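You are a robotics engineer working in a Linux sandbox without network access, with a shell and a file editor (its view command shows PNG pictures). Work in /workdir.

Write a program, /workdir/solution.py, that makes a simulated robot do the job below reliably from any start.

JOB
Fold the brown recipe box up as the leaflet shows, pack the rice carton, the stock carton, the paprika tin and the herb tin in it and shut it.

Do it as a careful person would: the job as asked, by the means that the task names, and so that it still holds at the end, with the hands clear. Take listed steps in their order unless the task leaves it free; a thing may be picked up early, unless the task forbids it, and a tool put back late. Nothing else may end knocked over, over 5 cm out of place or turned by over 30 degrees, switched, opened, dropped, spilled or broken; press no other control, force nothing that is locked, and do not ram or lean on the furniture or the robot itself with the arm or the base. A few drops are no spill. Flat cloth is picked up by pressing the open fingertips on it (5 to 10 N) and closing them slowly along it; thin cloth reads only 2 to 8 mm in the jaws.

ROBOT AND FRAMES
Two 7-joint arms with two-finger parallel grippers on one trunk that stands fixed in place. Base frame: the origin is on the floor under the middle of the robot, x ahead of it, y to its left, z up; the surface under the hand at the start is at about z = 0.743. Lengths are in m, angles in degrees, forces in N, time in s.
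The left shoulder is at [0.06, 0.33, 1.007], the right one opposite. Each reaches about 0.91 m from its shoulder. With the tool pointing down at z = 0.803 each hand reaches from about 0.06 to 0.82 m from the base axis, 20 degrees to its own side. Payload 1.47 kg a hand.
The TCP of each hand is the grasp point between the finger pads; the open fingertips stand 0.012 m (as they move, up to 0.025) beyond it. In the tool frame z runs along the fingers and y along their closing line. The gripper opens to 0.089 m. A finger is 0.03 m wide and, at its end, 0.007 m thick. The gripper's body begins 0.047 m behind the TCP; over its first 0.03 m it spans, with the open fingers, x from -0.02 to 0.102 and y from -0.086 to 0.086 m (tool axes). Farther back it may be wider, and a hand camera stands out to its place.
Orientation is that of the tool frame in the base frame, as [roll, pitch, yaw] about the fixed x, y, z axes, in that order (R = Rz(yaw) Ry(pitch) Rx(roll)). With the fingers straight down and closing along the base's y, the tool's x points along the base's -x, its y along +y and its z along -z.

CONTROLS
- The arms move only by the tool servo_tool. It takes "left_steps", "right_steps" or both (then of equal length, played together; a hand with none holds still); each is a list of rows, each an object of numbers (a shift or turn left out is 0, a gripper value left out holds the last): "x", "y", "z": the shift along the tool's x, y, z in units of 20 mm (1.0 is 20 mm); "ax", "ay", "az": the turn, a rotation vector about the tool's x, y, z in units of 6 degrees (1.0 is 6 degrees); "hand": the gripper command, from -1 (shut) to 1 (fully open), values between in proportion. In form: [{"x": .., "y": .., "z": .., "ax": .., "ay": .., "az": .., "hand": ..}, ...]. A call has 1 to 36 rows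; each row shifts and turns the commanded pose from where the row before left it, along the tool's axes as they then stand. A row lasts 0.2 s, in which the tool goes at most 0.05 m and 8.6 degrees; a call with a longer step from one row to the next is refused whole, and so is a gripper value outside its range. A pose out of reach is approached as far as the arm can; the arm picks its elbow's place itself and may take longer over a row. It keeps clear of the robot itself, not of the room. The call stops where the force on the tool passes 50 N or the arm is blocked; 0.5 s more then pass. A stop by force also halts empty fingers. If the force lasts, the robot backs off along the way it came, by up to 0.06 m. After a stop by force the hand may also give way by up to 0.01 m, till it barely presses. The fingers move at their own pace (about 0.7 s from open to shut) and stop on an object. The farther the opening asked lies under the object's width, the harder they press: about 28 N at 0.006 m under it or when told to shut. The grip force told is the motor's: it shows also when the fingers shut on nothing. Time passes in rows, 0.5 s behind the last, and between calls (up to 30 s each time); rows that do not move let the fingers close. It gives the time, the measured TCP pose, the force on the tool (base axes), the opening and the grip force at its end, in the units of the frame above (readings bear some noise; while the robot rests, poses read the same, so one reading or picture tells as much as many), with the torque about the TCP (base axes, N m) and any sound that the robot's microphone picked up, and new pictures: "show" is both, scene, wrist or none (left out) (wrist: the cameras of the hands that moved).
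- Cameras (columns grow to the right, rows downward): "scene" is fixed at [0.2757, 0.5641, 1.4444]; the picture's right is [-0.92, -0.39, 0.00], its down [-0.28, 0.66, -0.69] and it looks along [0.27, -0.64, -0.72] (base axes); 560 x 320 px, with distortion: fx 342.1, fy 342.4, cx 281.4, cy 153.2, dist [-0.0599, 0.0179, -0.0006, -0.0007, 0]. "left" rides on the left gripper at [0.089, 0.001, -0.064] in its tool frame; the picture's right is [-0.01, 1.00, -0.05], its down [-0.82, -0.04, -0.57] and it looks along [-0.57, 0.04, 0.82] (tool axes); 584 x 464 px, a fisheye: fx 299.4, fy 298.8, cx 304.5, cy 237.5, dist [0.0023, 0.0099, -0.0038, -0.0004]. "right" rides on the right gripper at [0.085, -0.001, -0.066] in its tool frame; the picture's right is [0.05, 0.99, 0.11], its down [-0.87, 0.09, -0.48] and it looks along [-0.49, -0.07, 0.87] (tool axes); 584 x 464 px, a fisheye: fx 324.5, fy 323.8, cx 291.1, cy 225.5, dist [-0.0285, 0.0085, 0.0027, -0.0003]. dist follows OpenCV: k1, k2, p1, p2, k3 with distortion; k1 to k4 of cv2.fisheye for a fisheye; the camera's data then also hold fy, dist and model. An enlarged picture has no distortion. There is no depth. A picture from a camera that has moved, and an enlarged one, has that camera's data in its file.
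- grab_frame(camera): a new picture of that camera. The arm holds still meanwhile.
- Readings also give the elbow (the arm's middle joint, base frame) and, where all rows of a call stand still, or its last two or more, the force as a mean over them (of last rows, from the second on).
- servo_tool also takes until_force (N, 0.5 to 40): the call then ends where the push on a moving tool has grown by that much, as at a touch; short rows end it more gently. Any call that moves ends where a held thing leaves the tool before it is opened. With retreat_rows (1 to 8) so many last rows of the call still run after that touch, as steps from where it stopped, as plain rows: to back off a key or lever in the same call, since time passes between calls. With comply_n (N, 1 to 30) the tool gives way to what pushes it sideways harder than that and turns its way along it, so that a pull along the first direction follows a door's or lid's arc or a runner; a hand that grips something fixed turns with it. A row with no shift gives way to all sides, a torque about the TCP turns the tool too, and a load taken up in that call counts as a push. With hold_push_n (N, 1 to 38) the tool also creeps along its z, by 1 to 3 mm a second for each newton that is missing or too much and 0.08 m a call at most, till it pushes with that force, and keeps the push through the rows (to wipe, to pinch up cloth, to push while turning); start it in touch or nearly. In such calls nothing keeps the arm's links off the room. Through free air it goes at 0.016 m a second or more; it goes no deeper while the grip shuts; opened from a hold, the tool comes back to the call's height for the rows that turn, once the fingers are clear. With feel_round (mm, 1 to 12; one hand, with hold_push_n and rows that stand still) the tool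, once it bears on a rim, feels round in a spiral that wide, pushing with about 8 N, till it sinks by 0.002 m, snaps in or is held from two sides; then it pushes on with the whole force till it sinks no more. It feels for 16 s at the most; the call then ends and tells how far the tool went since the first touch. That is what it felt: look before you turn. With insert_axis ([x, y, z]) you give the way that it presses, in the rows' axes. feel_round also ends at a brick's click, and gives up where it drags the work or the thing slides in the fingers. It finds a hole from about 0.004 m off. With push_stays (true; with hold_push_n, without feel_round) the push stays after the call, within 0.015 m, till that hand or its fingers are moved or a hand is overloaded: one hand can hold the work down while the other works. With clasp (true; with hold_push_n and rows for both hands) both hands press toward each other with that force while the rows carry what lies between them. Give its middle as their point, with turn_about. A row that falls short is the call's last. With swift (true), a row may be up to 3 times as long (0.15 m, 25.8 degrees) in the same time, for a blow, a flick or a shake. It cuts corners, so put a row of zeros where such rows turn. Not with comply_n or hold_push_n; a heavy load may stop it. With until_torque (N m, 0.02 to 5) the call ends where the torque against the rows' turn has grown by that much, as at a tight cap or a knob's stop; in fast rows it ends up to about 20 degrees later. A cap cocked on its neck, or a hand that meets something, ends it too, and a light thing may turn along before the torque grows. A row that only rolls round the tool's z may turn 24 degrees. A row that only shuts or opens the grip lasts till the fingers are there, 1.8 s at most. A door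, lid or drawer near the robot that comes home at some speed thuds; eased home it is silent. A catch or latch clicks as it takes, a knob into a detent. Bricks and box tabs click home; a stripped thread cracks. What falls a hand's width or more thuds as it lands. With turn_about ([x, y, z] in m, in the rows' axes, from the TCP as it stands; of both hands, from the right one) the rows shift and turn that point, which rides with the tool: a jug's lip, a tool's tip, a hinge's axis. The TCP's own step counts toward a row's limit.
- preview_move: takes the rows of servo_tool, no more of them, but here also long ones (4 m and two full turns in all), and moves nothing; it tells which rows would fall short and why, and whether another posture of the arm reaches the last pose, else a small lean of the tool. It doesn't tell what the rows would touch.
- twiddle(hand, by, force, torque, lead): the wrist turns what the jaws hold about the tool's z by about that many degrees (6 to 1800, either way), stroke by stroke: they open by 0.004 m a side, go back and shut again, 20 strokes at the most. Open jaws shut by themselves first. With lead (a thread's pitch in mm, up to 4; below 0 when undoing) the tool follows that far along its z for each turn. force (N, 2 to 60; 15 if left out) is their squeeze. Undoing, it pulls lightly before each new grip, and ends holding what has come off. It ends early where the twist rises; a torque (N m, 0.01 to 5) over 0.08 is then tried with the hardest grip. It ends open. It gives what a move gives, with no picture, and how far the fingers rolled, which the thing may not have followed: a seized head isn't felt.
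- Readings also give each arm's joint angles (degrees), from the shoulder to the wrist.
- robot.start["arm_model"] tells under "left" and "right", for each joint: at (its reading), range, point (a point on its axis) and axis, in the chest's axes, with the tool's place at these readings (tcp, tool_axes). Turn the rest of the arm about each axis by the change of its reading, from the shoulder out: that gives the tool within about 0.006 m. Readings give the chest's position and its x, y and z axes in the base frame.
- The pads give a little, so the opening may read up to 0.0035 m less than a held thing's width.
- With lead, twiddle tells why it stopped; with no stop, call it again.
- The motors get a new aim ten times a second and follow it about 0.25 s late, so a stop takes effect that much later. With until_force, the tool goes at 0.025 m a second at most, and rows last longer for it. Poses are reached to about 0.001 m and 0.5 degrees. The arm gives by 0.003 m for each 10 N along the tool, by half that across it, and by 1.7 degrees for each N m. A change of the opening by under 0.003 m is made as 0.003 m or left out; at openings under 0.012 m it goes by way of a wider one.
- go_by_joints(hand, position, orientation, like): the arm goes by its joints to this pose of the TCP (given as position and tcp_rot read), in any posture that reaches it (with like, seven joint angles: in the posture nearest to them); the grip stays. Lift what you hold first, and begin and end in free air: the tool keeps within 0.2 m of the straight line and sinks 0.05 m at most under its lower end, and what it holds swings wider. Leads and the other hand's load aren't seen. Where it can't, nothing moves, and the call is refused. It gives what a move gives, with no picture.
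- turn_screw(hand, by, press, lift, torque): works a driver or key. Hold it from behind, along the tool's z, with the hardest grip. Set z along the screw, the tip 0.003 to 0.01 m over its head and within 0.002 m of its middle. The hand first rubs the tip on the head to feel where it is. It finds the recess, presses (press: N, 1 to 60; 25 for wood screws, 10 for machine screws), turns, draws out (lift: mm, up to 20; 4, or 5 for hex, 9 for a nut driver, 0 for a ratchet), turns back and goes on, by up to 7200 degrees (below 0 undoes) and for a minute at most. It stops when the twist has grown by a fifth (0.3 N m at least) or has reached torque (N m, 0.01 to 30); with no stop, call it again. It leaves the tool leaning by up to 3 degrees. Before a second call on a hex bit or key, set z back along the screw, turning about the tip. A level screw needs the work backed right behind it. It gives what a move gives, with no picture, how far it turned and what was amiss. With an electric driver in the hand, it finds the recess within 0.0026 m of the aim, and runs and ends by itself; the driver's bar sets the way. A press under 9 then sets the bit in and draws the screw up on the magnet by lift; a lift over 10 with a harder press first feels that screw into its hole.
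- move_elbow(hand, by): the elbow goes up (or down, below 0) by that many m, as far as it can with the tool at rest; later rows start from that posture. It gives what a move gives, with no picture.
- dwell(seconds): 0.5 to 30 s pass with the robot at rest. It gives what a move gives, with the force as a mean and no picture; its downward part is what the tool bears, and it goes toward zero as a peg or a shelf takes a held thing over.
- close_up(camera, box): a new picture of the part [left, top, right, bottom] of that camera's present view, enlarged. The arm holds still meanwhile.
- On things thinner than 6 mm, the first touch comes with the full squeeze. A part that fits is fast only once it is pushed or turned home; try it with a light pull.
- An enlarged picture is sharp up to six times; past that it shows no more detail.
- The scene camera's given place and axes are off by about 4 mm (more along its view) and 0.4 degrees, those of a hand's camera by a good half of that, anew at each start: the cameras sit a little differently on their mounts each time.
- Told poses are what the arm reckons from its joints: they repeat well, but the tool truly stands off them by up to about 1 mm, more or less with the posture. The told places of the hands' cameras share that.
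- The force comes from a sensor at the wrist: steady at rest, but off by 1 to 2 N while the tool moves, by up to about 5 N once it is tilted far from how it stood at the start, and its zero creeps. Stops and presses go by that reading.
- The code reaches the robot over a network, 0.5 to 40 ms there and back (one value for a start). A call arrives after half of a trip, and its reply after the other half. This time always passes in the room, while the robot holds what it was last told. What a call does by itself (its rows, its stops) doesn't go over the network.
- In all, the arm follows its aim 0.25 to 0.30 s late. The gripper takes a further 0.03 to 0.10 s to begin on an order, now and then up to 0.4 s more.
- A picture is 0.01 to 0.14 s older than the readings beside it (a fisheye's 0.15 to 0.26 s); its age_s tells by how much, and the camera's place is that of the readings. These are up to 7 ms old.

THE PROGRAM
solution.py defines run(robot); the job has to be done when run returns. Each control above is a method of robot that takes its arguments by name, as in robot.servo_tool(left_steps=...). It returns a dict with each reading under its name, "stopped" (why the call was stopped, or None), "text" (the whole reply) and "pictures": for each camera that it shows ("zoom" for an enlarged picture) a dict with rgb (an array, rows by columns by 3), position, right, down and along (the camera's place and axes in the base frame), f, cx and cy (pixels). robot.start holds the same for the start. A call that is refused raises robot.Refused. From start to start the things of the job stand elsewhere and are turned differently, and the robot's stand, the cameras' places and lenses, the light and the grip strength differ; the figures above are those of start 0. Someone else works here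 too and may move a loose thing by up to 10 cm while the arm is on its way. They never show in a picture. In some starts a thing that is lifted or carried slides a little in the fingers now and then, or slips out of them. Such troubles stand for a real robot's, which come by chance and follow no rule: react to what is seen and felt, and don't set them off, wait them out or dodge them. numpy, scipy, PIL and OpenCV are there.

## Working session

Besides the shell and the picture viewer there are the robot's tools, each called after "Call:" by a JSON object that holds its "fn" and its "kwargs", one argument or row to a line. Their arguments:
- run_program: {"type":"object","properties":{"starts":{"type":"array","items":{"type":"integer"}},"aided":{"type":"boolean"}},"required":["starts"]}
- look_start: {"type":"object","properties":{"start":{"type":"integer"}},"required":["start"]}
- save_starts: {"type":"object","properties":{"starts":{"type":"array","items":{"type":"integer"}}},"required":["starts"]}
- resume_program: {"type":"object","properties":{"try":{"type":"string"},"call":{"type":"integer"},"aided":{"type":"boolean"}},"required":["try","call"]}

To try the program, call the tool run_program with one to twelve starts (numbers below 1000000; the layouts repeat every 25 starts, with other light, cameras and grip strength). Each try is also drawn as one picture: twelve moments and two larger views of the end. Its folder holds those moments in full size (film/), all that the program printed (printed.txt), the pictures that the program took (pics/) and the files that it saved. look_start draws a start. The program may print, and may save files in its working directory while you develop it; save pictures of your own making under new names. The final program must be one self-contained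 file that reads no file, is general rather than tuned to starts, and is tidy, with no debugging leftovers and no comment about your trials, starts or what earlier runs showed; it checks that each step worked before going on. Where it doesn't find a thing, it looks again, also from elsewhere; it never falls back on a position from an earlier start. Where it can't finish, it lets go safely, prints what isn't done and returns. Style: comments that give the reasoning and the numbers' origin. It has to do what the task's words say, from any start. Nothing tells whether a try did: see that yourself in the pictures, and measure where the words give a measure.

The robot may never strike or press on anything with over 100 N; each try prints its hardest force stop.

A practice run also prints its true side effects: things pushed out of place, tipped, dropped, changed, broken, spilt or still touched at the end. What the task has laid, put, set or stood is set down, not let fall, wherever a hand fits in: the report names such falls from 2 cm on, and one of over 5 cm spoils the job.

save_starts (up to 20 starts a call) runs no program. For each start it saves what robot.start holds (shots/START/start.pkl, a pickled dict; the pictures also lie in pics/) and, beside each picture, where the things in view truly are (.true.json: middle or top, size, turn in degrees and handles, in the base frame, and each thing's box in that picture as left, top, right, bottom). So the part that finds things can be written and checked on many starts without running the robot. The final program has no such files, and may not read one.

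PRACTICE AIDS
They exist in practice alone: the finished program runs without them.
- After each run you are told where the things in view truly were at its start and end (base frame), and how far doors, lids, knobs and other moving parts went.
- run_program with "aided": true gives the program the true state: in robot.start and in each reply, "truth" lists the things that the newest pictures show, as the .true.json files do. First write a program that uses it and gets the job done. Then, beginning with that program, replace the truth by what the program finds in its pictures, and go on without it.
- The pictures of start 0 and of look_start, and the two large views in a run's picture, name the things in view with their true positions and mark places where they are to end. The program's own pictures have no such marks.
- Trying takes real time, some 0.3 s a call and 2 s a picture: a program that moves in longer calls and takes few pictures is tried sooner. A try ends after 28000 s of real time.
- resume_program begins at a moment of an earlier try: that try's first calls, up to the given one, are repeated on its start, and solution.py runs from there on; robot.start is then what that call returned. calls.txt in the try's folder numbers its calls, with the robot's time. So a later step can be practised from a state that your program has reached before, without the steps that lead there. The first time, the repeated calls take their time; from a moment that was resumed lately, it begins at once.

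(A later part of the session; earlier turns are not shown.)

```bash
cd /workdir && cat src/f_fold.py
```

```text
# ---------------------------------------------------------------- laying the blank out

# Card cannot be lifted off a table. Its front wall is slid this far over the edge, which
# leaves the floor 20 mm and more inside it.
OVERHANG = 0.038
# The pinching and holding hands have most room and reach with the box this far ahead.
WORK_X = 0.48


def work_places(bench):
    """The blank square to the table's edge and overhanging it, and the place for the later folds."""
    box, table = bench.box, bench.table
    ahead = vec(cos(table.heading), sin(table.heading), 0)
    x = (table.front + box.width / 2 + box.height - OVERHANG) / ahead[0]
    leftward = np.cross(UP, ahead)
    off_middle = (table.depth(vec(x, 0), slice(2, 3)) - table.depth(vec(x, 0), slice(1, 2))) / 2
    at_edge = vec(x, 0, bench.level) + leftward * np.clip(off_middle, -0.04, 0.04)
    return box.moved(at_edge, table.heading), box.moved(at_edge + ahead * max(0.0, WORK_X - x), table.heading)


def on_the_way(bench, goal, share):
    """The blank part of the way to a goal. It turns about the middle of its whole outline, and
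    gives way toward the robot where it would touch the leaflet."""
    box = bench.box
    middle = vec(0, box.width / 2, 0)
    heading = box.heading + share * wrap(goal.heading - box.heading)
    place = (1 - share) * (box.origin + box.axes @ middle) + share * (goal.origin + goal.axes @ middle)
    origin = place - turn(UP, heading - 90) @ middle
    room = bench.table.depth(np.vstack(box.moved(origin, heading).outlines()), slice(3, 4)).min()
    return box.moved(origin + vec(*bench.table.edges[3][0], 0) * max(0.0, 0.01 * sin(180 * share) - room), heading)


def clear_the_way(bench):
    """Sets aside the goods that the blank would sweep, or that lie where a hand comes in low:
    up to 9 cm beyond the side flaps' ends."""
    at_edge, later = work_places(bench)
    outlines = sum((on_the_way(bench, at_edge, share).outlines() for share in np.linspace(0, 1, 30)), [])
    length, width, height = later.size
    outlines.append(np.array([box.at(hand, length / 2 + out, back, 0) for box in (at_edge, later) for hand in HANDS
                              for out, back in ((2 * height + 0.08, -0.11), (2 * height + 0.08, 0.01),
                                                (2 * height + 0.01, width / 2 + 0.045), (0, width / 2 + 0.045))]))
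    for name, item in list(bench.items.items()):
        if (footprint(outlines, 0.004) & footprint([item.outline()])).any():
            set_aside(bench, name, footprint(outlines, 0.012))


def slide(bench, goal):
    """Two fingertips press on the blank, left and right of its middle, and carry it along:
    rubber grips card better than the table does."""
    arms, box = bench.arms, bench.box
    angle = wrap(goal.heading - box.heading)
    middle = box.at("left", 0, 0.02, 0)
    pair = box.moved(middle, -angle / 2)
    bench.go({hand: pair.pose(hand, pair.at(hand, 0.118, 0, CARD + 0.004), spin=35) for hand in HANDS}, 0.05)
    for hand in HANDS:
        bench.press_down(hand, 14, 0.015)
    # The arms and the rubber give, so the card lags by some millimetres.
    shift = goal.at("left", 0, 0.02, 0) - middle
    shift += unit(shift + 1e-9) * min(0.004, np.linalg.norm(shift))
    angle += np.clip(angle, -1.5, 1.5)
    shares = sweep(0, 1, min(0.2, 0.012 / (np.linalg.norm(shift) + 0.002 * abs(angle))))
    arms.play({hand: [arms.aim[hand].turned(middle, UP, share * angle).moved(share * shift) for share in shares]
               for hand in HANDS})
    arms.play({hand: [arms.aim[hand].moved(UP * 0.02)] for hand in HANDS})
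    bench.box = goal


def look_down(bench):
    """Finds the flat blank, whichever way it is turned."""
    x, y, _ = bench.box.at("left", 0, 0.04, 0)
    bench.go({hand: bench.overhead(hand, x - 0.07, 0.15 - SIDE[hand] * y, 20).moved(-UP * 0.08) for hand in HANDS})
    return bench.locate(HANDS)


def lay_out(bench):
    clear_the_way(bench)
    goal = work_places(bench)[0]
    for _ in range(10):
        box = look_down(bench)
        angle, (across, ahead, _) = abs(wrap(goal.heading - box.heading)), (box.origin - goal.origin) @ goal.axes
        if angle < 1.5 and abs(across) < 0.01 and abs(ahead) < 0.004:
            return
        # The two hands keep clear of each other over a turn of 50 degrees.
        slide(bench, on_the_way(bench, goal, 1 / np.ceil(angle / 50 + 1e-6)))
    raise Trouble("the flat box does not slide to the table's edge")


# ---------------------------------------------------------------- front and back walls

# A crease keeps about half of the angle that it is bent to, and a tenth more after 20 s of
# holding. The flat ears stop the front and back walls at 135 degrees, so these stay near 73.
SET_TIME = 22
LEAST_WALL = 67


def raise_back_wall(bench, hand):
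    """A press on the overhanging front wall tips the blank up like a seesaw. The hand goes under
    the lid's wing, the other holds the floor down, and lid and back wall swing over together."""
    arms, box, other = bench.arms, bench.box, OTHER[hand]
    length, width, height = box.size
    radius, outside = height + 0.6 * width, box.way(hand, 0.06, 0, 0)

    def under(angle):
        # Nearly level fingers, 40 mm in from the wing's end: the wing's own crease is weak.
        tip = box.at(hand, length / 2 - 0.051 + 0.85 * height, width / 2 + radius * cos(angle), radius * sin(angle))
        # The wrist trails toward the robot while the wing is far away.
        trail = np.interp(angle, (28, 75), (16, 0))
        pose = box.pose(hand, tip, (72 * cos(trail), -72 * sin(trail)), 100 + trail)
        return pose.backed(box.way(hand, 0, -sin(angle), cos(angle)))

    if box.folds.get("back", 0) < 40:
        overhang = -bench.table.depth(box.at(other, 0.03, -width / 2 - height, 0), slice(1))
        bench.go({other: bench.hover(other, 0.03, -width / 2 - height + 0.009 - FINGER_WIDTH / 2, (0, 0), 0),
                  hand: under(28).moved(outside)}, 0.07)
        # The finger overlaps the card by 9 mm and turns that lever by 30 degrees.
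        arms.shift(other, -UP * (0.006 + (overhang - 0.009) * 0.58), step=0.003)
        if arms.force(other)[2] < 0.8:
            return
        arms.move(hand, under(28))
        arms.shift(other, UP * 0.034, step=0.005)
    else:
        bench.go({hand: under(28).moved(outside)})
        arms.move(hand, under(28))
    # The holding hand leans back, out of the lid's way, and comes down on the still tilted floor.
    bench.go({other: bench.hover(other, 0.03, -0.034, (0, -46), 25, 0.025)}, 0.05)
    arms.shift(other, -UP * 0.024, step=0.008)
    bench.press_down(other, 32, 0.025)
    arms.move(hand, *[under(angle) for angle in sweep(28, 138, 7)])
    arms.wait(SET_TIME)
    arms.move(hand, *[under(angle) for angle in sweep(138, 62, 8)], under(62).moved(outside))
    box.folds.update(back=74, lid=-1)


def raise_front_wall(bench, extra, hand="right"):
    """The narrow side of the leaning fingers is a ramp under the overhanging edge, and carries
    the wall up and over. The other hand holds the floor right behind, so the box does not turn."""
    arms, box, other = bench.arms, bench.box, OTHER[hand]
    _, width, height = box.size

    def below(angle):
        radius = np.interp(angle, (60, 110), (height, height - 0.012))
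        beyond = np.interp(angle, (0, 60, 110), (0.030, 0.016, 0.0))
        pose = box.pose(hand, box.at(hand, 0.024, -width / 2 - radius * cos(angle) - CARD / 2 * sin(angle),
                                     CARD / 2 + radius * sin(angle) - CARD / 2 * cos(angle)), (0, -28), 180)
        return pose.moved(pose.axes @ vec(-FINGER_WIDTH / 2, 0, beyond))

    first, away = max(0.0, box.folds.get("front", 0) - 10), -box.axes[:, 1]
    bench.go({other: bench.hover(other, 0.015, 0.015, (25, 0), 270), hand: below(first).moved(away * 0.02)})
    bench.press_down(other, 30, 0.02)
    arms.move(hand, below(first), step=0.005)
    over = [below(angle).moved(-away * extra * angle / 132) for angle in sweep(first, 132, 8)]
    arms.move(hand, *over)
    arms.wait(SET_TIME)
    arms.move(hand, *over[:-5:-1], over[-4].moved(away * 0.055), step=0.01)
    box.folds["front"] = 72


def raise_walls(bench):
    for attempt in range(3):
        if bench.box.folds.get("back", 0) < LEAST_WALL:
            raise_back_wall(bench, "left" if bench.box.heading > 0 else "right")
            bench.look(folds=("back",))
    for attempt in range(3):
        if bench.box.folds.get("front", 0) < LEAST_WALL <= bench.box.folds["back"]:
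            raise_front_wall(bench, 0.003 + 0.005 * attempt)
            bench.look(folds=WALLS)
    if min(bench.box.folds.get(wall, 0) for wall in ("front", "back")) < LEAST_WALL - 4:
        raise Trouble("the front and back walls do not stay up")


# ---------------------------------------------------------------- the ears

def hold_front_wall(bench, hand):
    """Pinches the front wall, which sets it upright, takes the box to its place and holds it down."""
    arms, box, goal = bench.arms, bench.box, work_places(bench)[1]

    def pinch(box):
        return box.pose(hand, box.at(hand, box.length / 2 - 0.06, -box.width / 2, box.height - 0.03), spin=270)

    bench.go({hand: pinch(box).moved(box.way(hand, 0, -0.01, 0)).opened(0.05)})
    arms.move(hand, pinch(box).opened(0.02), pinch(box))
    arms.wait(0.4)
    if not 0.0015 < arms.measured(hand).opening < 0.008:
        raise Trouble("the front wall is not between the fingers")
    arms.move(hand, pinch(goal), step=0.01)
    bench.press_down(hand, 10, 0.012)
    bench.box = goal


def let_go(bench, hand):
    """Takes the weight off a pinch before opening it, so that the hand does not lurch down."""
    arms = bench.arms
    arms.shift(hand, UP * np.clip(arms.measured(hand).p[2] - arms.aim[hand].p[2], 0, 0.008))
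    arms.move(hand, arms.aim[hand].opened(0.045))


def fold_ear(bench, hand, wall, top, seconds):
    """Shut fingers, leaning outward over the flat side flap, push an ear round and into the box."""
    arms, box = bench.arms, bench.box
    end, tilt = (1, box.folds["back"] - 2) if wall == "back" else (-1, 90)
    up, inward = box.way(hand, 0, end * cos(tilt), sin(tilt)), box.way(hand, 0, -end * sin(tilt), cos(tilt))
    out = box.way(hand, 1, 0, 0)
    crease = box.at(hand, box.length / 2 - 0.0035, end * box.width / 2, CARD / 2) + 0.5 * box.height * up

    def behind(angle):
        tip = crease + (box.width / 2 - 0.0215) * (out * cos(angle) + inward * sin(angle))
        pose = box.pose(hand, tip, (52, -12) if wall == "back" else (48, 0), 90)
        return pose.backed(inward * cos(angle) - out * sin(angle), CARD / 2)

    bench.go({hand: behind(-20).moved(out * 0.05)}, 0.05)
    arms.move(hand, *[behind(angle) for angle in sweep(-35, top, 15)])
    arms.wait(seconds)
    arms.move(hand, *[behind(angle) for angle in sweep(top, 50, 20)], behind(50).moved(out * 0.05))
    box.folds[f"{hand} {wall} ear"] = 87


def fold_ears(bench):
    """The front ears can be bent far enough to stay square at once. The back ones meet the floor
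    sooner, because their wall leans, and are held for a while instead."""
    for hand in ("right", "left"):
        leaning = bench.box.folds["front"]
        hold_front_wall(bench, OTHER[hand])
        bench.box.folds["front"] = 90
        bench.look([hand])
        fold_ear(bench, hand, "front", 162, 1)
        fold_ear(bench, hand, "back", 148, 15)
        let_go(bench, OTHER[hand])
        bench.box.folds["front"] = leaning
        bench.look(folds=WALLS)


# ---------------------------------------------------------------- the side walls

def nudge_back_wall(bench, hand):
    """Folding the ears has pushed the back wall over. It is pulled upright by an ear, and then
    springs back by 12 degrees, to about the front wall's angle."""
    arms, box = bench.arms, bench.box

    def on_ear(wall, opening=0.0):
        # A point near the ear's end, 60 mm from the wall's crease and 60 degrees ahead of the wall.
        back, up = box.width / 2 + 0.06 * cos(wall + 60), 0.06 * sin(wall + 60)
        return box.pose(hand, box.at(hand, box.length / 2 - 0.002, back, up - 0.018), OFF_LID, opening=opening)

    leaning = box.folds["back"]
    bench.go({hand: on_ear(leaning, 0.03)})
    arms.move(hand, on_ear(leaning))
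    arms.move(hand, *[on_ear(wall) for wall in (*sweep(leaning, 90, 7), 84, 78)], step=0.004)
    arms.move(hand, on_ear(78, 0.03))
    box.folds["back"] = 77


def clamp_ears(bench, hand):
    """One pinch takes the raised ends of both ears of a side. Pushing them down pulls both walls
    upright, by a degree for each 1.1 mm. Past 90 degrees a wall is in the inner wall's way, and
    under 83 its ear holds that wall too high for the tabs to catch. So the pinch is taken as high
    as is needed for the middle of that range, and ends on the floor."""
    arms, box = bench.arms, bench.box
    angles = box.folds["front"], box.folds["back"]
    drop = (box.width / 2 - 0.005) * np.radians(min(86.5 - np.mean(angles), 89.5 - max(angles)))

    def on_ears(height, opening):
        return box.pose(hand, box.at(hand, box.length / 2 - 0.0035, 0, CARD + height), OFF_LID, 0, opening).backed(-UP)

    bench.go({hand: on_ears(drop, 0.036)})
    arms.move(hand, on_ears(drop, 0.0))
    if not 0.0015 < arms.measured(hand).opening < 0.008:
        raise Trouble("the ears are not between the fingers")
    arms.move(hand, on_ears(-0.009, 0.0), step=0.003)
    box.folds.update(front=86, back=86)


def beneath_side(box, hand, angle):
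    """Shut fingers behind the side flap as it stands up; they come upright as it does."""
    leaning = np.clip((88 - angle) / 45, 0, 1)
    radius = box.height + 0.007 + np.interp(angle, (20, 60), (box.height - 0.013, 0.45 * box.height))
    tip = box.at(hand, box.length / 2 + radius * cos(angle) + FINGER_END * (1 - leaning),
                 (0.0235 - box.width / 2) * leaning + (box.width / 2 - BEFORE_LID) * (1 - leaning),
                 CARD / 2 + radius * sin(angle))
    pose = box.pose(hand, tip, (48 * leaning, 0), 90 * leaning)
    return pose.backed(box.way(hand, -sin(angle), 0, cos(angle)), CARD / 2)


def on_inner_wall(box, hand, angle, distance):
    """A point of the inner wall's back as it rolls over; the 7 mm top strip takes most of the
    first 90 degrees."""
    out, top = box.way(hand, 1, 0, 0), min(0.85 * angle, 90)
    return (box.at(hand, box.length / 2, box.width / 2 - BEFORE_LID, CARD / 2 + box.height)
            + 0.007 * (UP * cos(top) - out * sin(top)) + distance * (UP * cos(angle) - out * sin(angle))
            + CARD / 2 * (out * cos(angle) + UP * sin(angle)))


def stand_side_up(bench, hand):
    """The other hand lifts the box by what it holds, this one goes under the side flap, and the
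    box is set down again. Shut fingers raise the flap and bend it over the ears. False if the
    box slid in the fingers or the flap was missed."""
    arms, box, other = bench.arms, bench.box, OTHER[hand]
    out, low, upright_zero = box.way(hand, 1, 0, 0), beneath_side(box, hand, 14), arms.zero[hand]
    bench.go({hand: low.moved(out * 0.035 + UP * 0.02)})
    level = arms.measured(other).opened(0.0)
    tilted = level.turned(box.at(other, box.length / 2, 0, 0), box.axes[:, 1], SIDE[other] * 4)
    arms.move(other, tilted.moved(UP * 0.02), step=0.005)
    arms.move(hand, low.moved(out * 0.025), low)
    arms.move(other, level, until_force=4)
    if arms.measured(other).p[2] > level.p[2] + 0.004 or arms.measured(other).opening < 0.0015:
        arms.shift(hand, out * 0.035)
        return False
    bench.press_down(other, 10, 0.012)
    arms.zero[hand] = upright_zero
    arms.move(hand, *[beneath_side(box, hand, angle) for angle in sweep(14, 90, 6)],
              *[box.pose(hand, on_inner_wall(box, hand, angle, np.interp(angle, (40, 80), (0.47 * box.height, 0.042)))
                         + out * FINGER_END * np.interp(angle, (20, 45), (2, 1))) for angle in sweep(0, 80, 8)])
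    # The bent flap pushes back with about 2 N.
    return np.linalg.norm(arms.force(hand)) > 0.9


def roll_side_in(bench, hand):
    """The fingers open astride the wall: the inner pad swings the inner wall down, and the outer
    one closes in once it is below the wall's top."""
    arms, box = bench.arms, bench.box
    out, hinge = box.way(hand, 1, 0, 0), box.at(hand, box.length / 2, 0, 0)

    def astride(angle):
        pad = on_inner_wall(box, hand, angle, np.interp(angle, (80, 115, 150), (0.036, 0.039, box.height - 0.0085)))
        pad = pad + UP * FINGER_END * max(0, cos(angle))
        opening = (hinge - pad) @ out + CARD / 2 + np.interp(angle, (105, 125), (0.013, 0.0))
        return box.pose(hand, pad + out * opening / 2, opening=opening)

    arms.move(hand, astride(80), step=0.004)
    for first, last in ((80, 105), (105, 160)):
        arms.move(hand, *[astride(angle) for angle in sweep(first, last, 6)])
        if np.linalg.norm(arms.force(hand)) > 15:
            raise Trouble(f"the {hand} inner wall jams")
    # The tabs scrape along the floor over the last 20 degrees; a lift of 6 mm eases them.
    arms.move(hand, *[astride(angle).moved(UP * 0.0003 * (angle - 160)) for angle in sweep(160, 180, 4)])
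    arms.move(hand, arms.aim[hand].opened(0.0))
    for _ in range(15):
        # Three layers of card, and the wall stays hooked.
        if arms.measured(hand).opening < 0.0105:
            break
        arms.shift(hand, UP * np.clip(arms.force(hand)[2] / 2500, -0.002, 0.002))
        arms.wait(0.6)
    if not 0.0075 < arms.measured(hand).opening < 0.0115:
        raise Trouble(f"the {hand} inner wall does not close on its ears")
    bench.press_down(hand, 8, 0.02)
    box.folds.update({f"{hand} {panel}": 90 for panel in ("outer", "top", "inner", "front ear", "back ear")})


def hold_side_wall(bench, hand):
    box = bench.box
    pinch = box.pose(hand, box.at(hand, box.length / 2 - 0.0035, box.width / 2 - BEFORE_LID, 0.018))
    bench.go({hand: pinch.opened(0.05)})
    bench.arms.move(hand, pinch)
    bench.press_down(hand, 8, 0.012)


def seat_tabs(bench, hand, clicks):
    """Lets go of the wall and presses on its top, harder and harder, until its two tabs have
    clicked into the floor, which makes so many clicks in all. The hand then stays to hold the box."""
    arms, box = bench.arms, bench.box
    top = box.at(hand, box.length / 2 - 0.007, box.width / 2 - BEFORE_LID + 0.008, box.height + CARD)
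    let_go(bench, hand)
    bench.go({hand: box.pose(hand, top + UP * 0.009)}, 0.09)
    for newtons in (25, 33, 40):
        bench.press_down(hand, newtons, 0.024)
        # Two clicks may sound as one; a wall that still stands on a tab is 3 mm too high.
        if arms.heard.count("click") + (arms.measured(hand).tip[2] < top[2] + 0.001) >= clicks:
            bench.press_down(hand, 10, 0.005)
            return
    raise Trouble(f"the tabs of the {hand} side wall are not in their slots")


def fold_sides(bench):
    """For the right wall the box is held by its left ears, for the left wall by the right wall."""
    for _ in range(3):
        if bench.box.folds["back"] < bench.box.folds["front"] - 1:
            nudge_back_wall(bench, "left")
            bench.look(folds=WALLS)
    clicks = {}
    for hand, hold in (("right", clamp_ears), ("left", hold_side_wall)):
        for attempt in range(5):
            if attempt or hand == "right":
                hold(bench, OTHER[hand])
            bench.look([hand], spin=270 if hand == "right" or attempt else 0)
            if stand_side_up(bench, hand):
                break
            let_go(bench, OTHER[hand])
            bench.look(folds=WALLS)
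        else:
            raise Trouble(f"the {hand} side flap does not come up")
        clicks[hand] = bench.arms.heard.count("click")
        roll_side_in(bench, hand)
        if hand == "right":
            let_go(bench, "left")
    seat_tabs(bench, "left", clicks["left"] + 2)
    seat_tabs(bench, "right", clicks["right"] + 4)
    bench.look(folds=WALLS)


# ---------------------------------------------------------------- the lid

WINGS = ("left wing", "right wing")


def fold_wing(bench, hand, top):
    """The other hand pinches the tuck flap from above, which steadies the lid and holds the box
    down. This one, nearly level, pushes the wing round and squeezes it against the lid."""
    arms, box, other = bench.arms, bench.box, OTHER[hand]
    length, width, height = box.size
    forward, out = box.way(hand, 0, -1, 0), box.way(hand, 1, 0, 0)
    back = width / 2 + height * cos(box.folds["back"])
    crease = box.at(hand, length / 2 - 0.0112, back, height + 0.6 * width)

    def at(angle, astride=True):
        pad = (crease + 0.66 * height * (out * cos(angle) + forward * sin(angle))
               + CARD / 2 * (out * sin(angle) - forward * cos(angle))
               - forward * FINGER_END * np.interp(angle, (50, 90), (1, 0)))
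        opening = astride * ((pad - crease) @ forward + CARD / 2 + np.interp(angle, (100, 125), (0.012, 0.0)))
        pose = box.pose(hand, pad - forward * opening / 2, (78, 0), 90, opening)
        return pose.moved(-pose.axes[:, 0] * FINGER_WIDTH / 2)

    pinch = box.pose(other, box.at(hand, 0.02, back, 1.9 * height + width - 0.028), (25, 0), 90)
    around = pinch.moved(-forward * 0.008).opened(0.06)
    bench.go({hand: at(-35, False).moved(out * 0.04), other: around}, 2 * height + width + 0.025)
    arms.move(other, around.opened(0.012), pinch)
    if arms.measured(other).opening < 0.0015:
        raise Trouble("the tuck flap is not between the fingers")
    bench.press_down(other, 14, 0.014)
    arms.move(hand, *[at(angle, False) for angle in sweep(-45, 85, 10)])
    arms.move(hand, at(85), step=0.005)
    arms.move(hand, *[at(angle) for angle in sweep(85, top, 8)])
    arms.wait(0.6)
    arms.move(hand, *[at(angle) for angle in sweep(top, 60, 10)], at(60).moved(out * 0.06))
    arms.press(other, -UP, 1, 0.012, 0.008)
    arms.move(other, pinch.opened(0.012), around)
    arms.move(other, around.moved(UP * 0.06), around.moved(UP * 0.06 - out * 0.12 + forward * 0.12))
    box.folds[hand + " wing"] = 93


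def fold_wings(bench):
    for hand in ("right", "left"):
        bench.look(folds=WALLS + WINGS)
        fold_wing(bench, hand, 171)


def tuck_in(bench, hand):
    """The hand pulls the lid down by its tuck flap, and the wings slide in. It bends the tuck
    down over the front wall and carries its tip up and over that wall, as the lid rises again.
    The other hand then presses the lid home. One of the two always holds the box down, for the
    goods creep into the tuck's way when it slides."""
    arms, box, other = bench.arms, bench.box, OTHER[hand]
    length, width, height = box.size
    lid, tuck = width - CARD, 0.9 * height
    # A push near the holding hand does not turn the box.
    near = length / 2 - 0.07

    def from_hinge(out, forward, up):
        return box.at(other, out, width / 2 - forward, CARD / 2 + height + up)

    def finger(forward, up, lean=0, out=near):
        return box.pose(hand, from_hinge(out, forward + FINGER_WIDTH / 2, up), (0, -lean))

    def on_tuck(rise):
        # The top of the upright lid is only within reach of a hand that leans toward the robot.
        radius = lid + tuck - 0.018
        return finger(radius * cos(rise) - FINGER_WIDTH * np.interp(rise, (0, 25), (0.5, 1)),
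                      radius * sin(rise) + CARD / 2, np.interp(rise, (60, 95), (0, 18)), near * (rise < 48) * (1 - rise / 48))

    def on_lid(rise):
        tip = from_hinge(length / 2 - 0.028, 0.7 * lid * cos(rise) - FINGER_WIDTH / 2, 0.7 * lid * sin(rise))
        return box.pose(other, tip, (45, 0), 180).backed(-UP)

    on_wall = box.pose(other, box.at(other, length / 2 + 0.002, 0, height + 0.004), (45, 0), 180, 0.012)
    first = max(55, 101 - box.folds["lid"])
    bench.go({other: on_wall.moved(box.way(other, 0.1, 0, 0.03)), hand: on_tuck(first).moved(box.way(hand, 0.15, -0.15 * sin(first), 0))})
    arms.move(other, on_wall, step=0.02)
    bench.press_down(other, 26, 0.022)
    # A pressing arm also pushes away from its shoulder; 5 mm back cancels that.
    arms.shift(other, box.way(other, 0, -0.005, 0))
    arms.move(hand, on_tuck(first).moved(box.way(hand, 0.15, 0, 0)), *[on_tuck(rise) for rise in sweep(first + 5, 48, 5)])
    if np.linalg.norm(arms.force(hand)) > 3.2:
        raise Trouble("a wing of the lid has landed on a side wall")
    arms.move(hand, *[on_tuck(rise) for rise in sweep(48, 4, 4)])
    # The finger goes down past the tuck's tip and takes it along up, leaning so that it does not slip off.
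    past = lid + tuck * cos(max(45, box.folds.get("tuck", 0) + 10))
    arms.move(hand, finger(past + 0.005, 0.002, 7), finger(past, -0.8 * tuck, 7), step=0.005)
    arms.move(hand, finger(past - 0.002, -0.4 * tuck, 5), finger(past - 0.15 * tuck, 0.005), step=0.003)
    arms.move(hand, finger(width - 0.02, 0.005), finger(width - 0.009, 0.003, 10), step=0.005)
    bench.press_down(hand, 14, 0.015)
    arms.play({hand: [arms.aim[hand].moved(box.way(hand, 0, -0.002, 0))],
               other: [on_wall.moved(box.way(other, 0.005, 0, 0.08)), on_lid(45)]})
    # At this rise the tuck's tip is 16 mm deep behind the wall.
    inside = np.degrees(np.arcsin((tuck - 0.016) / lid))
    arms.move(other, *[on_lid(rise) for rise in sweep(45, inside, 4)], step=0.007)
    arms.move(hand, finger(width - 0.008, 0.003, 10), finger(width + 0.02, 0.006, 10), step=0.007)
    arms.move(other, *[on_lid(rise) for rise in sweep(inside, -7, 4)], until_force=12)
    arms.wait(3)
    rise = np.degrees(np.arcsin((arms.measured(other).p[2] - on_lid(0).p[2]) / (0.7 * lid)))
    arms.shift(other, UP * 0.02, step=0.005)
    return rise < 3


# The lid is shut, held ajar by something under its tuck, or has sprung up with the tuck outside.
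SHUT, AJAR, SPRUNG = ({"lid": lid, "tuck": tuck} for lid, tuck in ((91, 88), (80, 98), (55, 50)))


def lid_state(bench):
    """The one of the three states whose silhouette fits the pictures best."""
    bench.box.folds.update(SHUT, front=90, back=90)
    box = bench.look()
    state = max((SHUT, AJAR, SPRUNG), key=lambda folds: fit_box(
        bench.latest, Box(box.origin, box.heading, box.size, {**box.folds, **folds}))[1])
    box.folds.update(state)
    return state


def shut_lid(bench):
    hand = "left" if bench.look(folds=WALLS + WINGS).origin[1] > 0 else "right"
    for _ in range(3):
        felt_level = tuck_in(bench, hand)
        if lid_state(bench) is not SPRUNG:
            if felt_level:
                return
            raise Trouble("the lid's flaps stand on something inside")
    raise Trouble("the tuck flap does not go in")
```

```bash
cd /workdir && cat src/c_vision.py src/d_bench.py
```

```text
# ---------------------------------------------------------------- seeing

# A hand camera's stated place is off by about 2 mm (more along its view) and 0.2 degrees.
MOUNT_SPREAD = vec(0.002, 0.002, 0.003, 0.004, 0.004, 0.004)
# The map of the table: 3 mm cells over all that the hands can reach.
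CELL = 0.003
MAP = np.stack(np.meshgrid(np.arange(0.15, 1.0, CELL), np.arange(-0.66, 0.66, CELL), indexing="ij"), -1)


def at_height(xy, z):
    return np.concatenate([xy, np.full((*np.shape(xy)[:-1], 1), z)], -1)


def cells(points):
    """Map cells of base-frame points, as (column, row) for OpenCV."""
    return np.round((np.asarray(points)[..., :2] - MAP[0, 0]) / CELL).astype(np.int32)[..., ::-1]


def footprint(outlines, margin=0.0):
    """The map cells within a margin of these convex outlines."""
    mask = np.zeros(MAP.shape[:2], np.uint8)
    for outline in outlines:
        cv2.fillConvexPoly(mask, cv2.convexHull(np.ascontiguousarray(cells(outline))), 1)
    return ndimage.distance_transform_edt(mask == 0) * CELL <= margin if mask.any() else mask > 0


class Camera:
    """What is learnt of a hand camera: the error of its mount, and the table's colour in it."""

    def __init__(self):
        self.mount, self.white = np.zeros(6), np.ones(3)


class View:
    """One picture of a hand's fisheye camera."""

    def __init__(self, picture, camera):
        self.camera, self.rgb, self.shaded = camera, picture["rgb"].astype(np.float32), False
        self.stated = np.array(picture["position"]), np.column_stack([picture[k] for k in ("right", "down", "along")])
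        self.focal, self.centre = vec(picture["f"], picture["fy"]), vec(picture["cx"], picture["cy"])
        self.distortion = np.polynomial.Polynomial([1.0, *picture["dist"]])
        # The fingers and the lens's rim are black, and the gripper's body fills the lowest rows.
        soft = cv2.blur(self.rgb, (3, 3))
        black = (soft.max(2) < 65) & (np.ptp(soft, axis=2) < 12)
        self.valid = ~ndimage.binary_dilation(ndimage.binary_opening(black, iterations=2), iterations=3)
        self.valid[int(0.82 * len(black)):] = False

    def allow_for_shade(self):
        """For a view into the box: its shadows are as black as the fingers, and their grain looks like colour."""
        self.rgb[cv2.blur(self.rgb, (3, 3)).max(2) < 50] = 0.2 * self.camera.white
        self.valid[:], self.shaded = True, True

    def pose(self, mount=None):
        mount = self.camera.mount if mount is None else mount
        position, axes = self.stated
        return position + axes @ mount[:3], axes @ cv2.Rodrigues(mount[3:])[0]

    def project(self, points, mount=None):
        position, axes = self.pose(mount)
        local = (points - position) @ axes
        radius = np.linalg.norm(local[..., :2], axis=-1, keepdims=True) + 1e-12
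        angle = np.minimum(np.arctan2(radius, local[..., 2:]), 1.5)
        return self.centre + self.focal * local[..., :2] / radius * angle * self.distortion(angle ** 2)

    def rays(self, pixels):
        flat = (pixels - self.centre) / self.focal
        radius = angle = np.linalg.norm(flat, axis=-1, keepdims=True) + 1e-12
        for _ in range(5):
            angle = np.minimum(radius / self.distortion(np.minimum(angle, 1.5) ** 2), 1.5)
        return np.concatenate([flat / radius * np.sin(angle), np.cos(angle)], -1) @ self.pose()[1].T

    def sample(self, image, pixels):
        """The image at these pixels; NaN where the picture shows nothing of the room."""
        image = image.astype(np.float32)
        image[~self.valid] = np.nan
        return cv2.remap(image, pixels.astype(np.float32), None, cv2.INTER_LINEAR, borderValue=[np.nan] * 3)

    def from_above(self, image, z):
        return self.sample(image, self.project(at_height(MAP, z)))

    @property
    def colour(self):
        """Log colour against the table's: differences of its channels are free of shade and cast."""
        return np.log((self.rgb + 4) / (self.camera.white + 4))

    @property
    def chroma(self):
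        """Log red and log blue over green."""
        return self.colour[..., ::2] - self.colour[..., 1:2]


def warmth(colour):
    """Red over blue: 0 on the table, 0.2 and more on brown card."""
    return colour[..., 0] - colour[..., 2]


def fuse(layers):
    """The median of several views' maps. What lies off the table's plane differs and drops out."""
    layers = np.sort(layers, axis=0)
    seen = np.isfinite(layers).sum(0, keepdims=True)
    return sum(np.take_along_axis(layers, np.maximum(i, 0), 0)[0] for i in ((seen - 1) // 2, seen // 2)) / 2


def balance(views, z):
    """The table is the brightest large surface before the robot; its colour serves as white."""
    before = (np.abs(MAP[..., 0] - 0.6) < 0.2) & (np.abs(MAP[..., 1]) < 0.38)
    for camera in {view.camera for view in views}:
        bright = []
        for view in (view for view in views if view.camera is camera):
            rgb = view.from_above(view.rgb, z)[before]
            low, high = np.nanpercentile(rgb[:, 1], (72, 92))
            bright.append(np.median(rgb[(rgb[:, 1] >= low) & (rgb[:, 1] <= high)], axis=0))
        camera.white = np.mean(bright, axis=0)


def hits(panels, eye, rays):
    """How far each ray goes before it meets the card; the panels are convex slabs."""
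    first = np.full(len(rays), np.inf)
    for outline, normal in panels.values():
        sides = unit(np.cross(np.roll(outline, -1, 0) - outline, normal))
        planes = np.vstack([sides, normal, -normal])
        face = (outline[0] - eye) @ normal
        room = np.r_[np.sum((outline - eye) * sides, 1), CARD / 2 + face, CARD / 2 - face]
        slope = rays @ planes.T + 1e-12
        enter = np.where(slope < 0, room / slope, 0).max(1)
        leave = np.where(slope > 0, room / slope, np.inf).min(1)
        first = np.where(enter < leave, np.minimum(first, enter), first)
    return first


def card_edges(box):
    """Both ends of every edge of both faces of every panel."""
    return np.concatenate([np.stack([outline, np.roll(outline, -1, 0)], 1) + side * normal
                           for outline, normal in box.panels().values() for side in (-CARD / 2, CARD / 2)])


class Outline:
    """Points on the box's expected silhouette in a view, each paired with the place within
    reach where the picture turns from card to table."""

    def __init__(self, view, box, reach):
        self.view, eye, panels, edges = view, view.pose()[0], box.panels(), card_edges(box)
        counts = np.ceil(np.linalg.norm(edges[:, 1] - edges[:, 0], axis=1) / 0.006).astype(int)
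        edge = np.tile(np.repeat(np.arange(len(edges)), counts), 2)
        share = np.tile(np.concatenate([(np.arange(n) + 0.5) / n for n in counts]), 2)[:, None]
        along = edges[edge, 1] - edges[edge, 0]
        points = edges[edge, 0] + share * along
        pixels = view.project(points)
        normals = unit(view.project(points + 0.01 * along) - pixels + 1e-9)[:, ::-1] * (1, -1)
        normals[len(edge) // 2:] *= -1
        keep = np.isfinite(view.sample(view.rgb[..., 0], pixels[None])[0])
        for gap in (0.15, 2.0, 5.0):
            keep[keep] = np.isinf(hits(panels, eye, view.rays((pixels + gap * normals)[keep])))
        self.expected = np.count_nonzero(keep)
        metres = np.linalg.norm(points - eye, axis=1) / view.focal[0]
        offsets = np.full(len(edge), np.nan)
        if self.expected:
            offsets[keep] = self._search(pixels[keep], normals[keep], reach / metres[keep])
        found = np.isfinite(offsets)
        self.edge, self.share, self.normals, self.metres = edge[found], share[found], normals[found], metres[found]
        self.targets = (pixels + offsets[:, None] * normals)[found]

    def _search(self, pixels, normals, reach):
        """Colour tells the card's edge from a shadow's; the blue channel then places it finely."""
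        steps = np.arange(-reach.max() - 6, reach.max() + 6, 0.5)
        lines = pixels[:, None] + steps[:, None] * normals[:, None]
        card = self.view.sample(np.clip(cv2.blur(warmth(self.view.colour), (2, 2)), 0.02, 0.25), lines)
        drop = np.nan_to_num(ndimage.correlate1d(card, np.r_[[1] * 7, 0, 0, 0, [-1] * 7] / 7, axis=1))
        distance = np.abs(steps) / (reach[:, None] + 1)
        best = np.argmax(drop * (1 - 0.3 * distance) * (distance < 1), axis=1)
        rise = np.nan_to_num(np.gradient(self.view.sample(self.view.rgb[..., 2], lines), axis=1))
        rise = np.maximum(rise, 0) ** 3 * (np.abs(steps - steps[best, None]) <= 2.5) + 1e-9
        return np.where(drop[np.arange(len(best)), best] > 0.07, rise @ steps / rise.sum(1), np.nan)

    def errors(self, edges, mount=None):
        """In metres, across the silhouette."""
        points = edges[self.edge, 0] * (1 - self.share) + edges[self.edge, 1] * self.share
        return np.sum((self.view.project(points, mount) - self.targets) * self.normals, 1) * self.metres


def fit_box(views, box, folds=(), reaches=(0.025, 0.012, 0.005, 0.003), height_doubt=None):
    """Moves the box, and turns the named folds, until its silhouette lies on the pictures'.
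    With a height_doubt (m), its size, the table's height and the cameras' mounts are fitted too.
    Gives the box and the share of its silhouette that agrees within 2 mm."""
    survey = height_doubt is not None
    cameras = list({view.camera: None for view in views}) * survey
    start = np.r_[box.origin[:2], box.heading, [box.folds.get(name, 0.0) for name in folds]]
    spread = np.r_[0.01, 0.01, 5.0, [5.0] * len(folds)]
    if survey:
        start = np.concatenate([start, [box.origin[2], *box.size], *(camera.mount for camera in cameras)])
        spread = np.concatenate([spread, [height_doubt, 0.01, 0.01, 0.01], *[MOUNT_SPREAD / 4] * len(cameras)])

    def unpack(values):
        (x, y, heading), angles, rest = np.split(values, (3, 3 + len(folds)))
        z, *size = rest[:4] if survey else (box.origin[2], *box.size)
        mounts = dict(zip(cameras, rest[4:].reshape(-1, 6)))
        return Box((x, y, z), heading, size, {**box.folds, **dict(zip(folds, angles))}), mounts

    def errors(change):
        trial, mounts = unpack(start + change * spread)
        edges = card_edges(trial)
        return np.concatenate([outline.errors(edges, mounts.get(outline.view.camera)) for outline in outlines])

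    change, fitted = np.zeros(len(start)), box
    for reach in reaches:
        outlines = [Outline(view, fitted, reach) for view in views]
        change = optimize.least_squares(lambda c: np.r_[errors(c) / (reach / 3), c], change,
                                        loss="cauchy", max_nfev=15, ftol=1e-4).x
        fitted, mounts = unpack(start + change * spread)
        for camera, mount in mounts.items():
            camera.mount = mount
    return fitted, np.count_nonzero(np.abs(errors(change)) < 0.002) / max(40, sum(o.expected for o in outlines))


def search_box(views, box, headings):
    """The place and heading at which the panels that lie flat best cover the card in the map."""
    card = np.nan_to_num(np.clip(fuse([view.from_above(warmth(view.colour), box.origin[2]) for view in views])
                                 / 0.1 - 1, -1, 1))
    middle, best = MAP[len(MAP) // 2, MAP.shape[1] // 2], (-np.inf, None)
    for heading in headings:
        panels = Box((*middle, 0), heading, box.size, box.folds).panels().values()
        outlines = [outline for outline, _ in panels if outline[:, 2].max() < 1.2 * box.height]
        inside = footprint(outlines)
        around = footprint(outlines, 0.04) & ~inside
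        score = cv2.filter2D(card, -1, inside / inside.sum() - around / around.sum(), borderType=cv2.BORDER_CONSTANT)
        if score.max() > best[0]:
            place = MAP[np.unravel_index(score.argmax(), score.shape)]
            best = score.max(), Box((*place, box.origin[2]), heading, box.size, box.folds)
    return best[1]


class Table:
    """The clear part of the table: its front and side edges and the foot of the leaflet's board,
    each as (direction toward the inside, place along that direction)."""

    def __init__(self, views, z, covered):
        """covered: the map cells of the box and the goods, whose edges are not the table's."""
        colour = cv2.GaussianBlur(fuse([view.from_above(view.colour, z) for view in views]), (3, 3), 0)
        colour[covered] = np.nan
        bare = cv2.blur(np.float32(np.abs(np.diff(colour, axis=2)).max(2) < 0.06), (5, 5)) > 0.25

        def edge_finder(image):
            """Finds the straight line along which the image most often rises toward the inside."""
            slope = np.nan_to_num(np.stack(np.gradient(image), -1))
            sharp = bare & (np.linalg.norm(slope, axis=2) > 0.015)

            def edge(inward, near, far):
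                way = vec(cos(inward), sin(inward))
                votes, places = np.histogram(MAP[sharp] @ way, np.arange(near, far, 0.001),
                                             weights=np.clip(slope[sharp] @ way, -0.08, 0.08))
                votes = ndimage.gaussian_filter1d(votes, 2)
                return votes.max(), inward, places[votes.argmax()] + 0.0005
            return edge

        # The table is brighter than the floor and the cupboards, and warmer than white paper.
        rim, foot = edge_finder(colour[..., 2]), edge_finder(2 * np.minimum(warmth(colour), 0.02))
        edges = max(((rim(a, 0.21, 0.52), rim(a + 90, -0.55, -0.2), rim(a - 90, -0.55, -0.2))
                     for a in np.arange(-20, 20, 0.2)), key=lambda found: sum(edge[0] for edge in found))
        _, self.heading, self.front = edges[0]
        leaflet = max(foot(self.heading + a, -self.front - 0.7, -self.front - 0.44) for a in range(168, 193))
        self.edges = [(vec(cos(inward), sin(inward)), place) for _, inward, place in (*edges, leaflet)]

    def depth(self, points, edges=slice(None)):
        """How far points lie inside the nearest of these edges."""
        return np.min([points[..., :2] @ way - place for way, place in self.edges[edges]], axis=0)


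# The goods are told by their print: tests on log(red / green) and log(blue / green).
PRINTS = {
    "rice carton": lambda red, blue: (blue > 0.25) & (red < -0.1),
    "stock carton": lambda red, blue: (blue < -0.38) & (red > -0.1) & (red < -0.5 * blue),
    "paprika tin": lambda red, blue: (red > 0.38) & (np.abs(blue) < 0.9 * red),
    "herb tin": lambda red, blue: (red < -0.2) & (blue < 0.0),
}
# Blur rounds a patch's corners by about three pixels, which is this much on the table.
ROUNDING = 0.003
# How far a size may change in a fit. One view cannot tell size from distance; only a scan measures it.
KNOWN, UNKNOWN = 0.0001, 0.03


class Item:
    """A carton (a block) or a tin (a drum). Its size is (length, width, height); at heading 0
    the length lies along x."""

    def __init__(self, name, foot, heading, size):
        self.name, self.foot, self.heading, self.size = name, np.array(foot, float), heading, np.array(size, float)
        self.round = name.endswith("tin")

    def moved(self, foot, heading):
        return Item(self.name, foot, heading, self.size)

    def outline(self, share_of_height=0.0):
        angles = np.arange(0, 360, 10)
        shape = np.c_[cos(angles), sin(angles)] if self.round else vec((1, 1), (-1, 1), (-1, -1), (1, -1))
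        return self.foot + at_height(shape / 2, share_of_height) * self.size @ turn(UP, self.heading).T

    def printed(self):
        """Points that span the coloured part of the top and of the whole, less ROUNDING on every
        side. A carton is printed all over, a tin only inside its rim."""
        size = self.size * (0.955 if self.round else 1) - 2 * ROUNDING
        core = Item(self.name, self.foot + UP * (self.size[2] if self.round else ROUNDING), self.heading, size)
        if self.round:
            return core.outline(), core.outline()
        return core.outline(1.0), np.vstack([core.outline(1.0), core.outline()])


def print_mask(view, name):
    return ndimage.binary_opening(PRINTS[name](*np.moveaxis(view.chroma, 2, 0)), np.ones((2, 2))) & view.valid


class Patch:
    """An item's coloured patch in a view, as how far it reaches (m) in each of 24 directions."""

    WAYS = np.array([cos(np.arange(0, 360, 15)), sin(np.arange(0, 360, 15))])

    def __init__(self, view, item):
        self.eye, self.shaded, self.in_view = view.pose()[0], view.shaded, np.zeros(24, bool)
        self.toward = item.foot + UP * item.size[2] - self.eye
        self.across = np.linalg.svd(self.toward[None])[2][1:].T @ self.WAYS
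        labels, _ = ndimage.label(ndimage.binary_closing(print_mask(view, item.name), iterations=3))
        pixels = np.argwhere(labels)
        near = pixels[np.linalg.norm(np.cross(view.rays(pixels[:, ::-1]), self.toward), axis=1) < 0.035]
        if len(near) < 25:
            return
        patch = labels == np.bincount(labels[tuple(near.T)]).argmax()
        # Glare pales glossy print, so the item may reach as far as a trace of its hue or the glare does.
        pale = cv2.blur(view.chroma, (3, 3)) @ unit(view.chroma[patch].mean(0)) > 0.15
        glare = ndimage.binary_dilation(patch, iterations=70, mask=pale | (view.rgb.max(2) > 250))
        spans, with_glare = (self.spans(view.rays(np.argwhere(mask)[:, ::-1])) for mask in (patch, glare))
        self.in_view = ndimage.binary_erosion(view.valid, iterations=5)[patch][spans.argmax(0)]
        # Blur washes out the outermost pixel.
        pixel = np.linalg.norm(self.toward) / view.focal[0]
        self.least = spans.max(0) + pixel
        self.most = np.maximum(self.least, with_glare.max(0))

    def spans(self, rays):
        return rays @ self.across * (self.toward @ self.toward / (rays @ self.toward))[:, None]

    def errors(self, top, whole):
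        top, spans = (self.spans(points - self.eye).max(0) + ROUNDING for points in (top, whole))
        if self.shaded:
            # Dark sides lose their colour, so the patch may end anywhere on them.
            spans = np.clip(self.least, top, spans)
        within = np.clip(spans, self.least, self.most)
        # Between these bounds the item's edge is most likely near one of them.
        doubt = np.minimum(within - self.least, self.most - within)
        return (spans - within + 0.1 * doubt)[self.in_view]


def fit_item(views, item, size_spread=KNOWN):
    """Fits an item to its patches: in every view and every direction, the patch reaches as far
    as the item's farthest corner. None if it is not seen there."""
    patches = [patch for patch in (Patch(view, item) for view in views) if patch.in_view.any()]
    if sum(patch.in_view.sum() for patch in patches) < 16:
        return None
    start, spread = np.r_[item.foot[:2], item.heading, item.size], np.r_[0.05, 0.05, 200, [size_spread] * 3]

    def build(values):
        x, y, heading, length, width, height = values
        return Item(item.name, (x, y, item.foot[2]), heading, np.abs((length, length if item.round else width, height)))

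    def errors(values):
        points = build(values).printed()
        return np.concatenate([patch.errors(*points) for patch in patches])

    best = min((optimize.least_squares(lambda v: np.r_[errors(v) / 0.0015, (v - start) / spread],
                                       start + (0, 0, turned, 0, 0, 0), x_scale=spread, loss="soft_l1")
                for turned in ((0,) if item.round else (0, 60, -60))), key=lambda result: result.cost)
    found = build(best.x)
    if found.size[1] > found.size[0]:
        found = Item(item.name, found.foot, found.heading + 90, found.size[[1, 0, 2]])
    return found if np.median(np.abs(errors(best.x))) < 0.002 and found.size.min() > 0.015 else None


def search_item(views, item, size_spread=KNOWN):
    """Looks for an item all over the map. Its top shows at one place in every view."""
    layers = np.array([view.from_above(print_mask(view, item.name), item.foot[2] + item.size[2]) for view in views])
    votes = ndimage.gaussian_filter(np.nansum(layers, 0) / (np.isfinite(layers).sum(0) + 1), 0.012 / CELL)
    if votes.max() < 0.04:
        return None
    place = MAP[np.unravel_index(votes.argmax(), votes.shape)]
    return fit_item(views, item.moved((*place, item.foot[2]), item.heading), size_spread)


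def measure_item(views, name, z):
    """Finds an item and its size in a scan, starting from a size between a tin's and a carton's."""
    return search_item(views, Item(name, (0, 0, z), 0.0, (0.07, 0.045, 0.029)), UNKNOWN)


# ---------------------------------------------------------------- the bench

WALLS = ("front", "back")


class Bench:
    """The arms and cameras, and all that is known of the table, the box and the goods."""

    def __init__(self, robot):
        self.robot, self.arms = robot, Arms(robot)
        self.cameras = {hand: Camera() for hand in HANDS}
        self.table, self.items, self.packed, self.latest = None, {}, [], []
        # A middling mailer box on a surface at the stated height; the survey replaces all of it.
        self.box = Box((0.5, 0.0, 0.743), 0.0, (0.21, 0.136, 0.062))

    @property
    def level(self):
        return self.box.origin[2]

    def go(self, goals, height=0.1):
        """Takes hands to poses by way of a height above the table. They take turns if their
        cameras, which stand 0.1 m out from the fingers, would meet."""
        routes = {hand: self.arms.route(hand, goal, self.level + height) for hand, goal in goals.items()}
        left, right = ([pose.p + 0.1 * pose.axes[:, 0] for pose in poses] for poses in self.arms.fill(routes).values())
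        apart = np.linalg.norm(np.subtract(left, right), axis=1).min() > 0.06
        for turn_of in [routes] if apart else [{hand: routes[hand]} for hand in routes]:
            self.arms.play(turn_of)
        for hand in goals:
            self.arms.settle(hand)

    def hover(self, hand, out, back, lean, spin, up=CARD):
        """Shut fingers with their lowest corner 4 mm over a point of the box."""
        return self.box.pose(hand, self.box.at(hand, out, back, up), lean, spin).backed(-UP, 0.004)

    def press_down(self, hand, newtons, travel):
        if not self.arms.press(hand, -UP, newtons, travel, 0.006):
            raise Trouble(f"the {hand} hand found nothing to press on")

    def stand_clear(self):
        """Sets down what is carried, lets go of the card and draws the hands back along their
        fingers, as far as each of these moves can be made."""
        arms, failure = self.arms, contextlib.suppress(Trouble, self.robot.Refused)
        if arms.carrier:
            with failure:
                arms.move(arms.carrier, arms.aim[arms.carrier].moved(-UP * 0.1), until_force=3)
            arms.carrier = None
        for hand in HANDS:
            here = arms.measured(hand)
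            eased = here.opened(min(OPEN, here.opening + 0.012) if here.opening > 0.001 else 0.0)
            with failure:
                arms.move(hand, eased)
                arms.shift(hand, -0.08 * here.axes[:, 2], step=0.012)

    def views(self, hands=HANDS):
        self.latest = [View(self.robot.grab_frame(camera=hand)["pictures"][hand], self.cameras[hand]) for hand in hands]
        return self.latest

    def overhead(self, hand, x, y, spin):
        return Pose((x, -SIDE[hand] * y, self.level + 0.32), hand_axes(hand, (0, 0), spin), 0.0)

    def scan(self):
        """Pictures of the whole table. The cameras look outward, back, inward and ahead, so
        that nothing stays hidden and the errors of their mounts show."""
        views = []
        for place in ((0.55, 0.17, 90), (0.62, 0.17, 180), (0.55, 0.2, 270), (0.4, 0.17, 20)):
            self.go({hand: self.overhead(hand, *place) for hand in HANDS}, 0.29)
            views += self.views()
        return views

    def survey(self):
        for hand in HANDS:
            self.arms.reseat(hand, self.overhead(hand, 0.45, 0.27, 90))
        for _ in range(3):
            views = self.scan()
            balance(views, self.level)
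            self.box, share = fit_box(views, search_box(views, self.box, range(-180, 180, 5)), height_doubt=0.01)
            if share > 0.5:
                break
        else:
            raise Trouble("the flat box is not to be seen")
        self.feel_level()
        self.box, _ = fit_box(views, self.box, reaches=(0.005, 0.003), height_doubt=1e-5)
        for name in PRINTS:
            self.items[name] = measure_item(views, name, self.level) or self.search(name)
        covered = footprint(self.box.outlines(), 0.008) | footprint([i.outline() for i in self.items.values()], 0.025)
        self.table = Table(views, self.level, covered)

    def feel_level(self):
        """A touch on the flat card gives the table's height to half a millimetre."""
        hand = "left" if self.box.origin[1] > 0 else "right"
        tip = self.box.at(hand, 0, 0.02, 0.015)
        self.go({hand: Pose(tip + UP * tip_reach(0.0), hand_axes(hand, (0, 0), 20), 0.0),
                 OTHER[hand]: self.overhead(OTHER[hand], 0.42, 0.25, 20)}, 0.05)
        if not self.arms.move(hand, self.arms.aim[hand].moved(-UP * 0.025), step=0.002, until_force=3):
            raise Trouble("the table is not at the height that the cameras show")
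        self.box.origin[2] = self.arms.measured(hand).tip[2] - CARD + 0.0003
        self.arms.shift(hand, UP * 0.05)

    def search(self, name):
        for _ in range(2):
            item = measure_item(self.scan(), name, self.level)
            if item:
                return item
        raise Trouble(f"the {name} is not to be seen")

    def lookout(self, hand, spin):
        """The pose that puts the camera over the box's front corner on the hand's side. From
        there the walls stand out against the table; at spin 270 the lid is in view as well."""
        pose = self.box.pose(hand, self.box.at(hand, 0.21 if spin else 0.14, -0.09 if spin else -0.12, 0.17), spin=spin)
        return pose.moved(-0.088 * pose.axes[:, 0])

    def look(self, hands=HANDS, folds=(), spin=270):
        """Finds the box anew, with free hands."""
        self.go({hand: self.lookout(hand, spin) for hand in hands}, 0.11)
        return self.locate(hands, folds)

    def locate(self, hands, folds=()):
        """Fits the box where it should be. If it is not there, it is looked for all over the
        pictures, and then, if no hand holds anything, from other places."""
        views = self.views(hands)
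        box, share = fit_box(views, self.box, folds)
        busy = any(self.arms.measured(hand).opening > self.arms.aim[hand].opening + 0.0008 for hand in HANDS)
        for again in (False, True):
            if share > 0.6 or (again and (share > 0.4 or busy)):
                break
            views = self.scan() if again else views
            guess = search_box(views, self.box, self.box.heading + np.arange(-40, 41, 5))
            box, share = max((box, share), fit_box(views, guess, folds), key=lambda fit: fit[1])
        if share < 0.3:
            raise Trouble("the box does not look as it should")
        self.box = box
        return box
```

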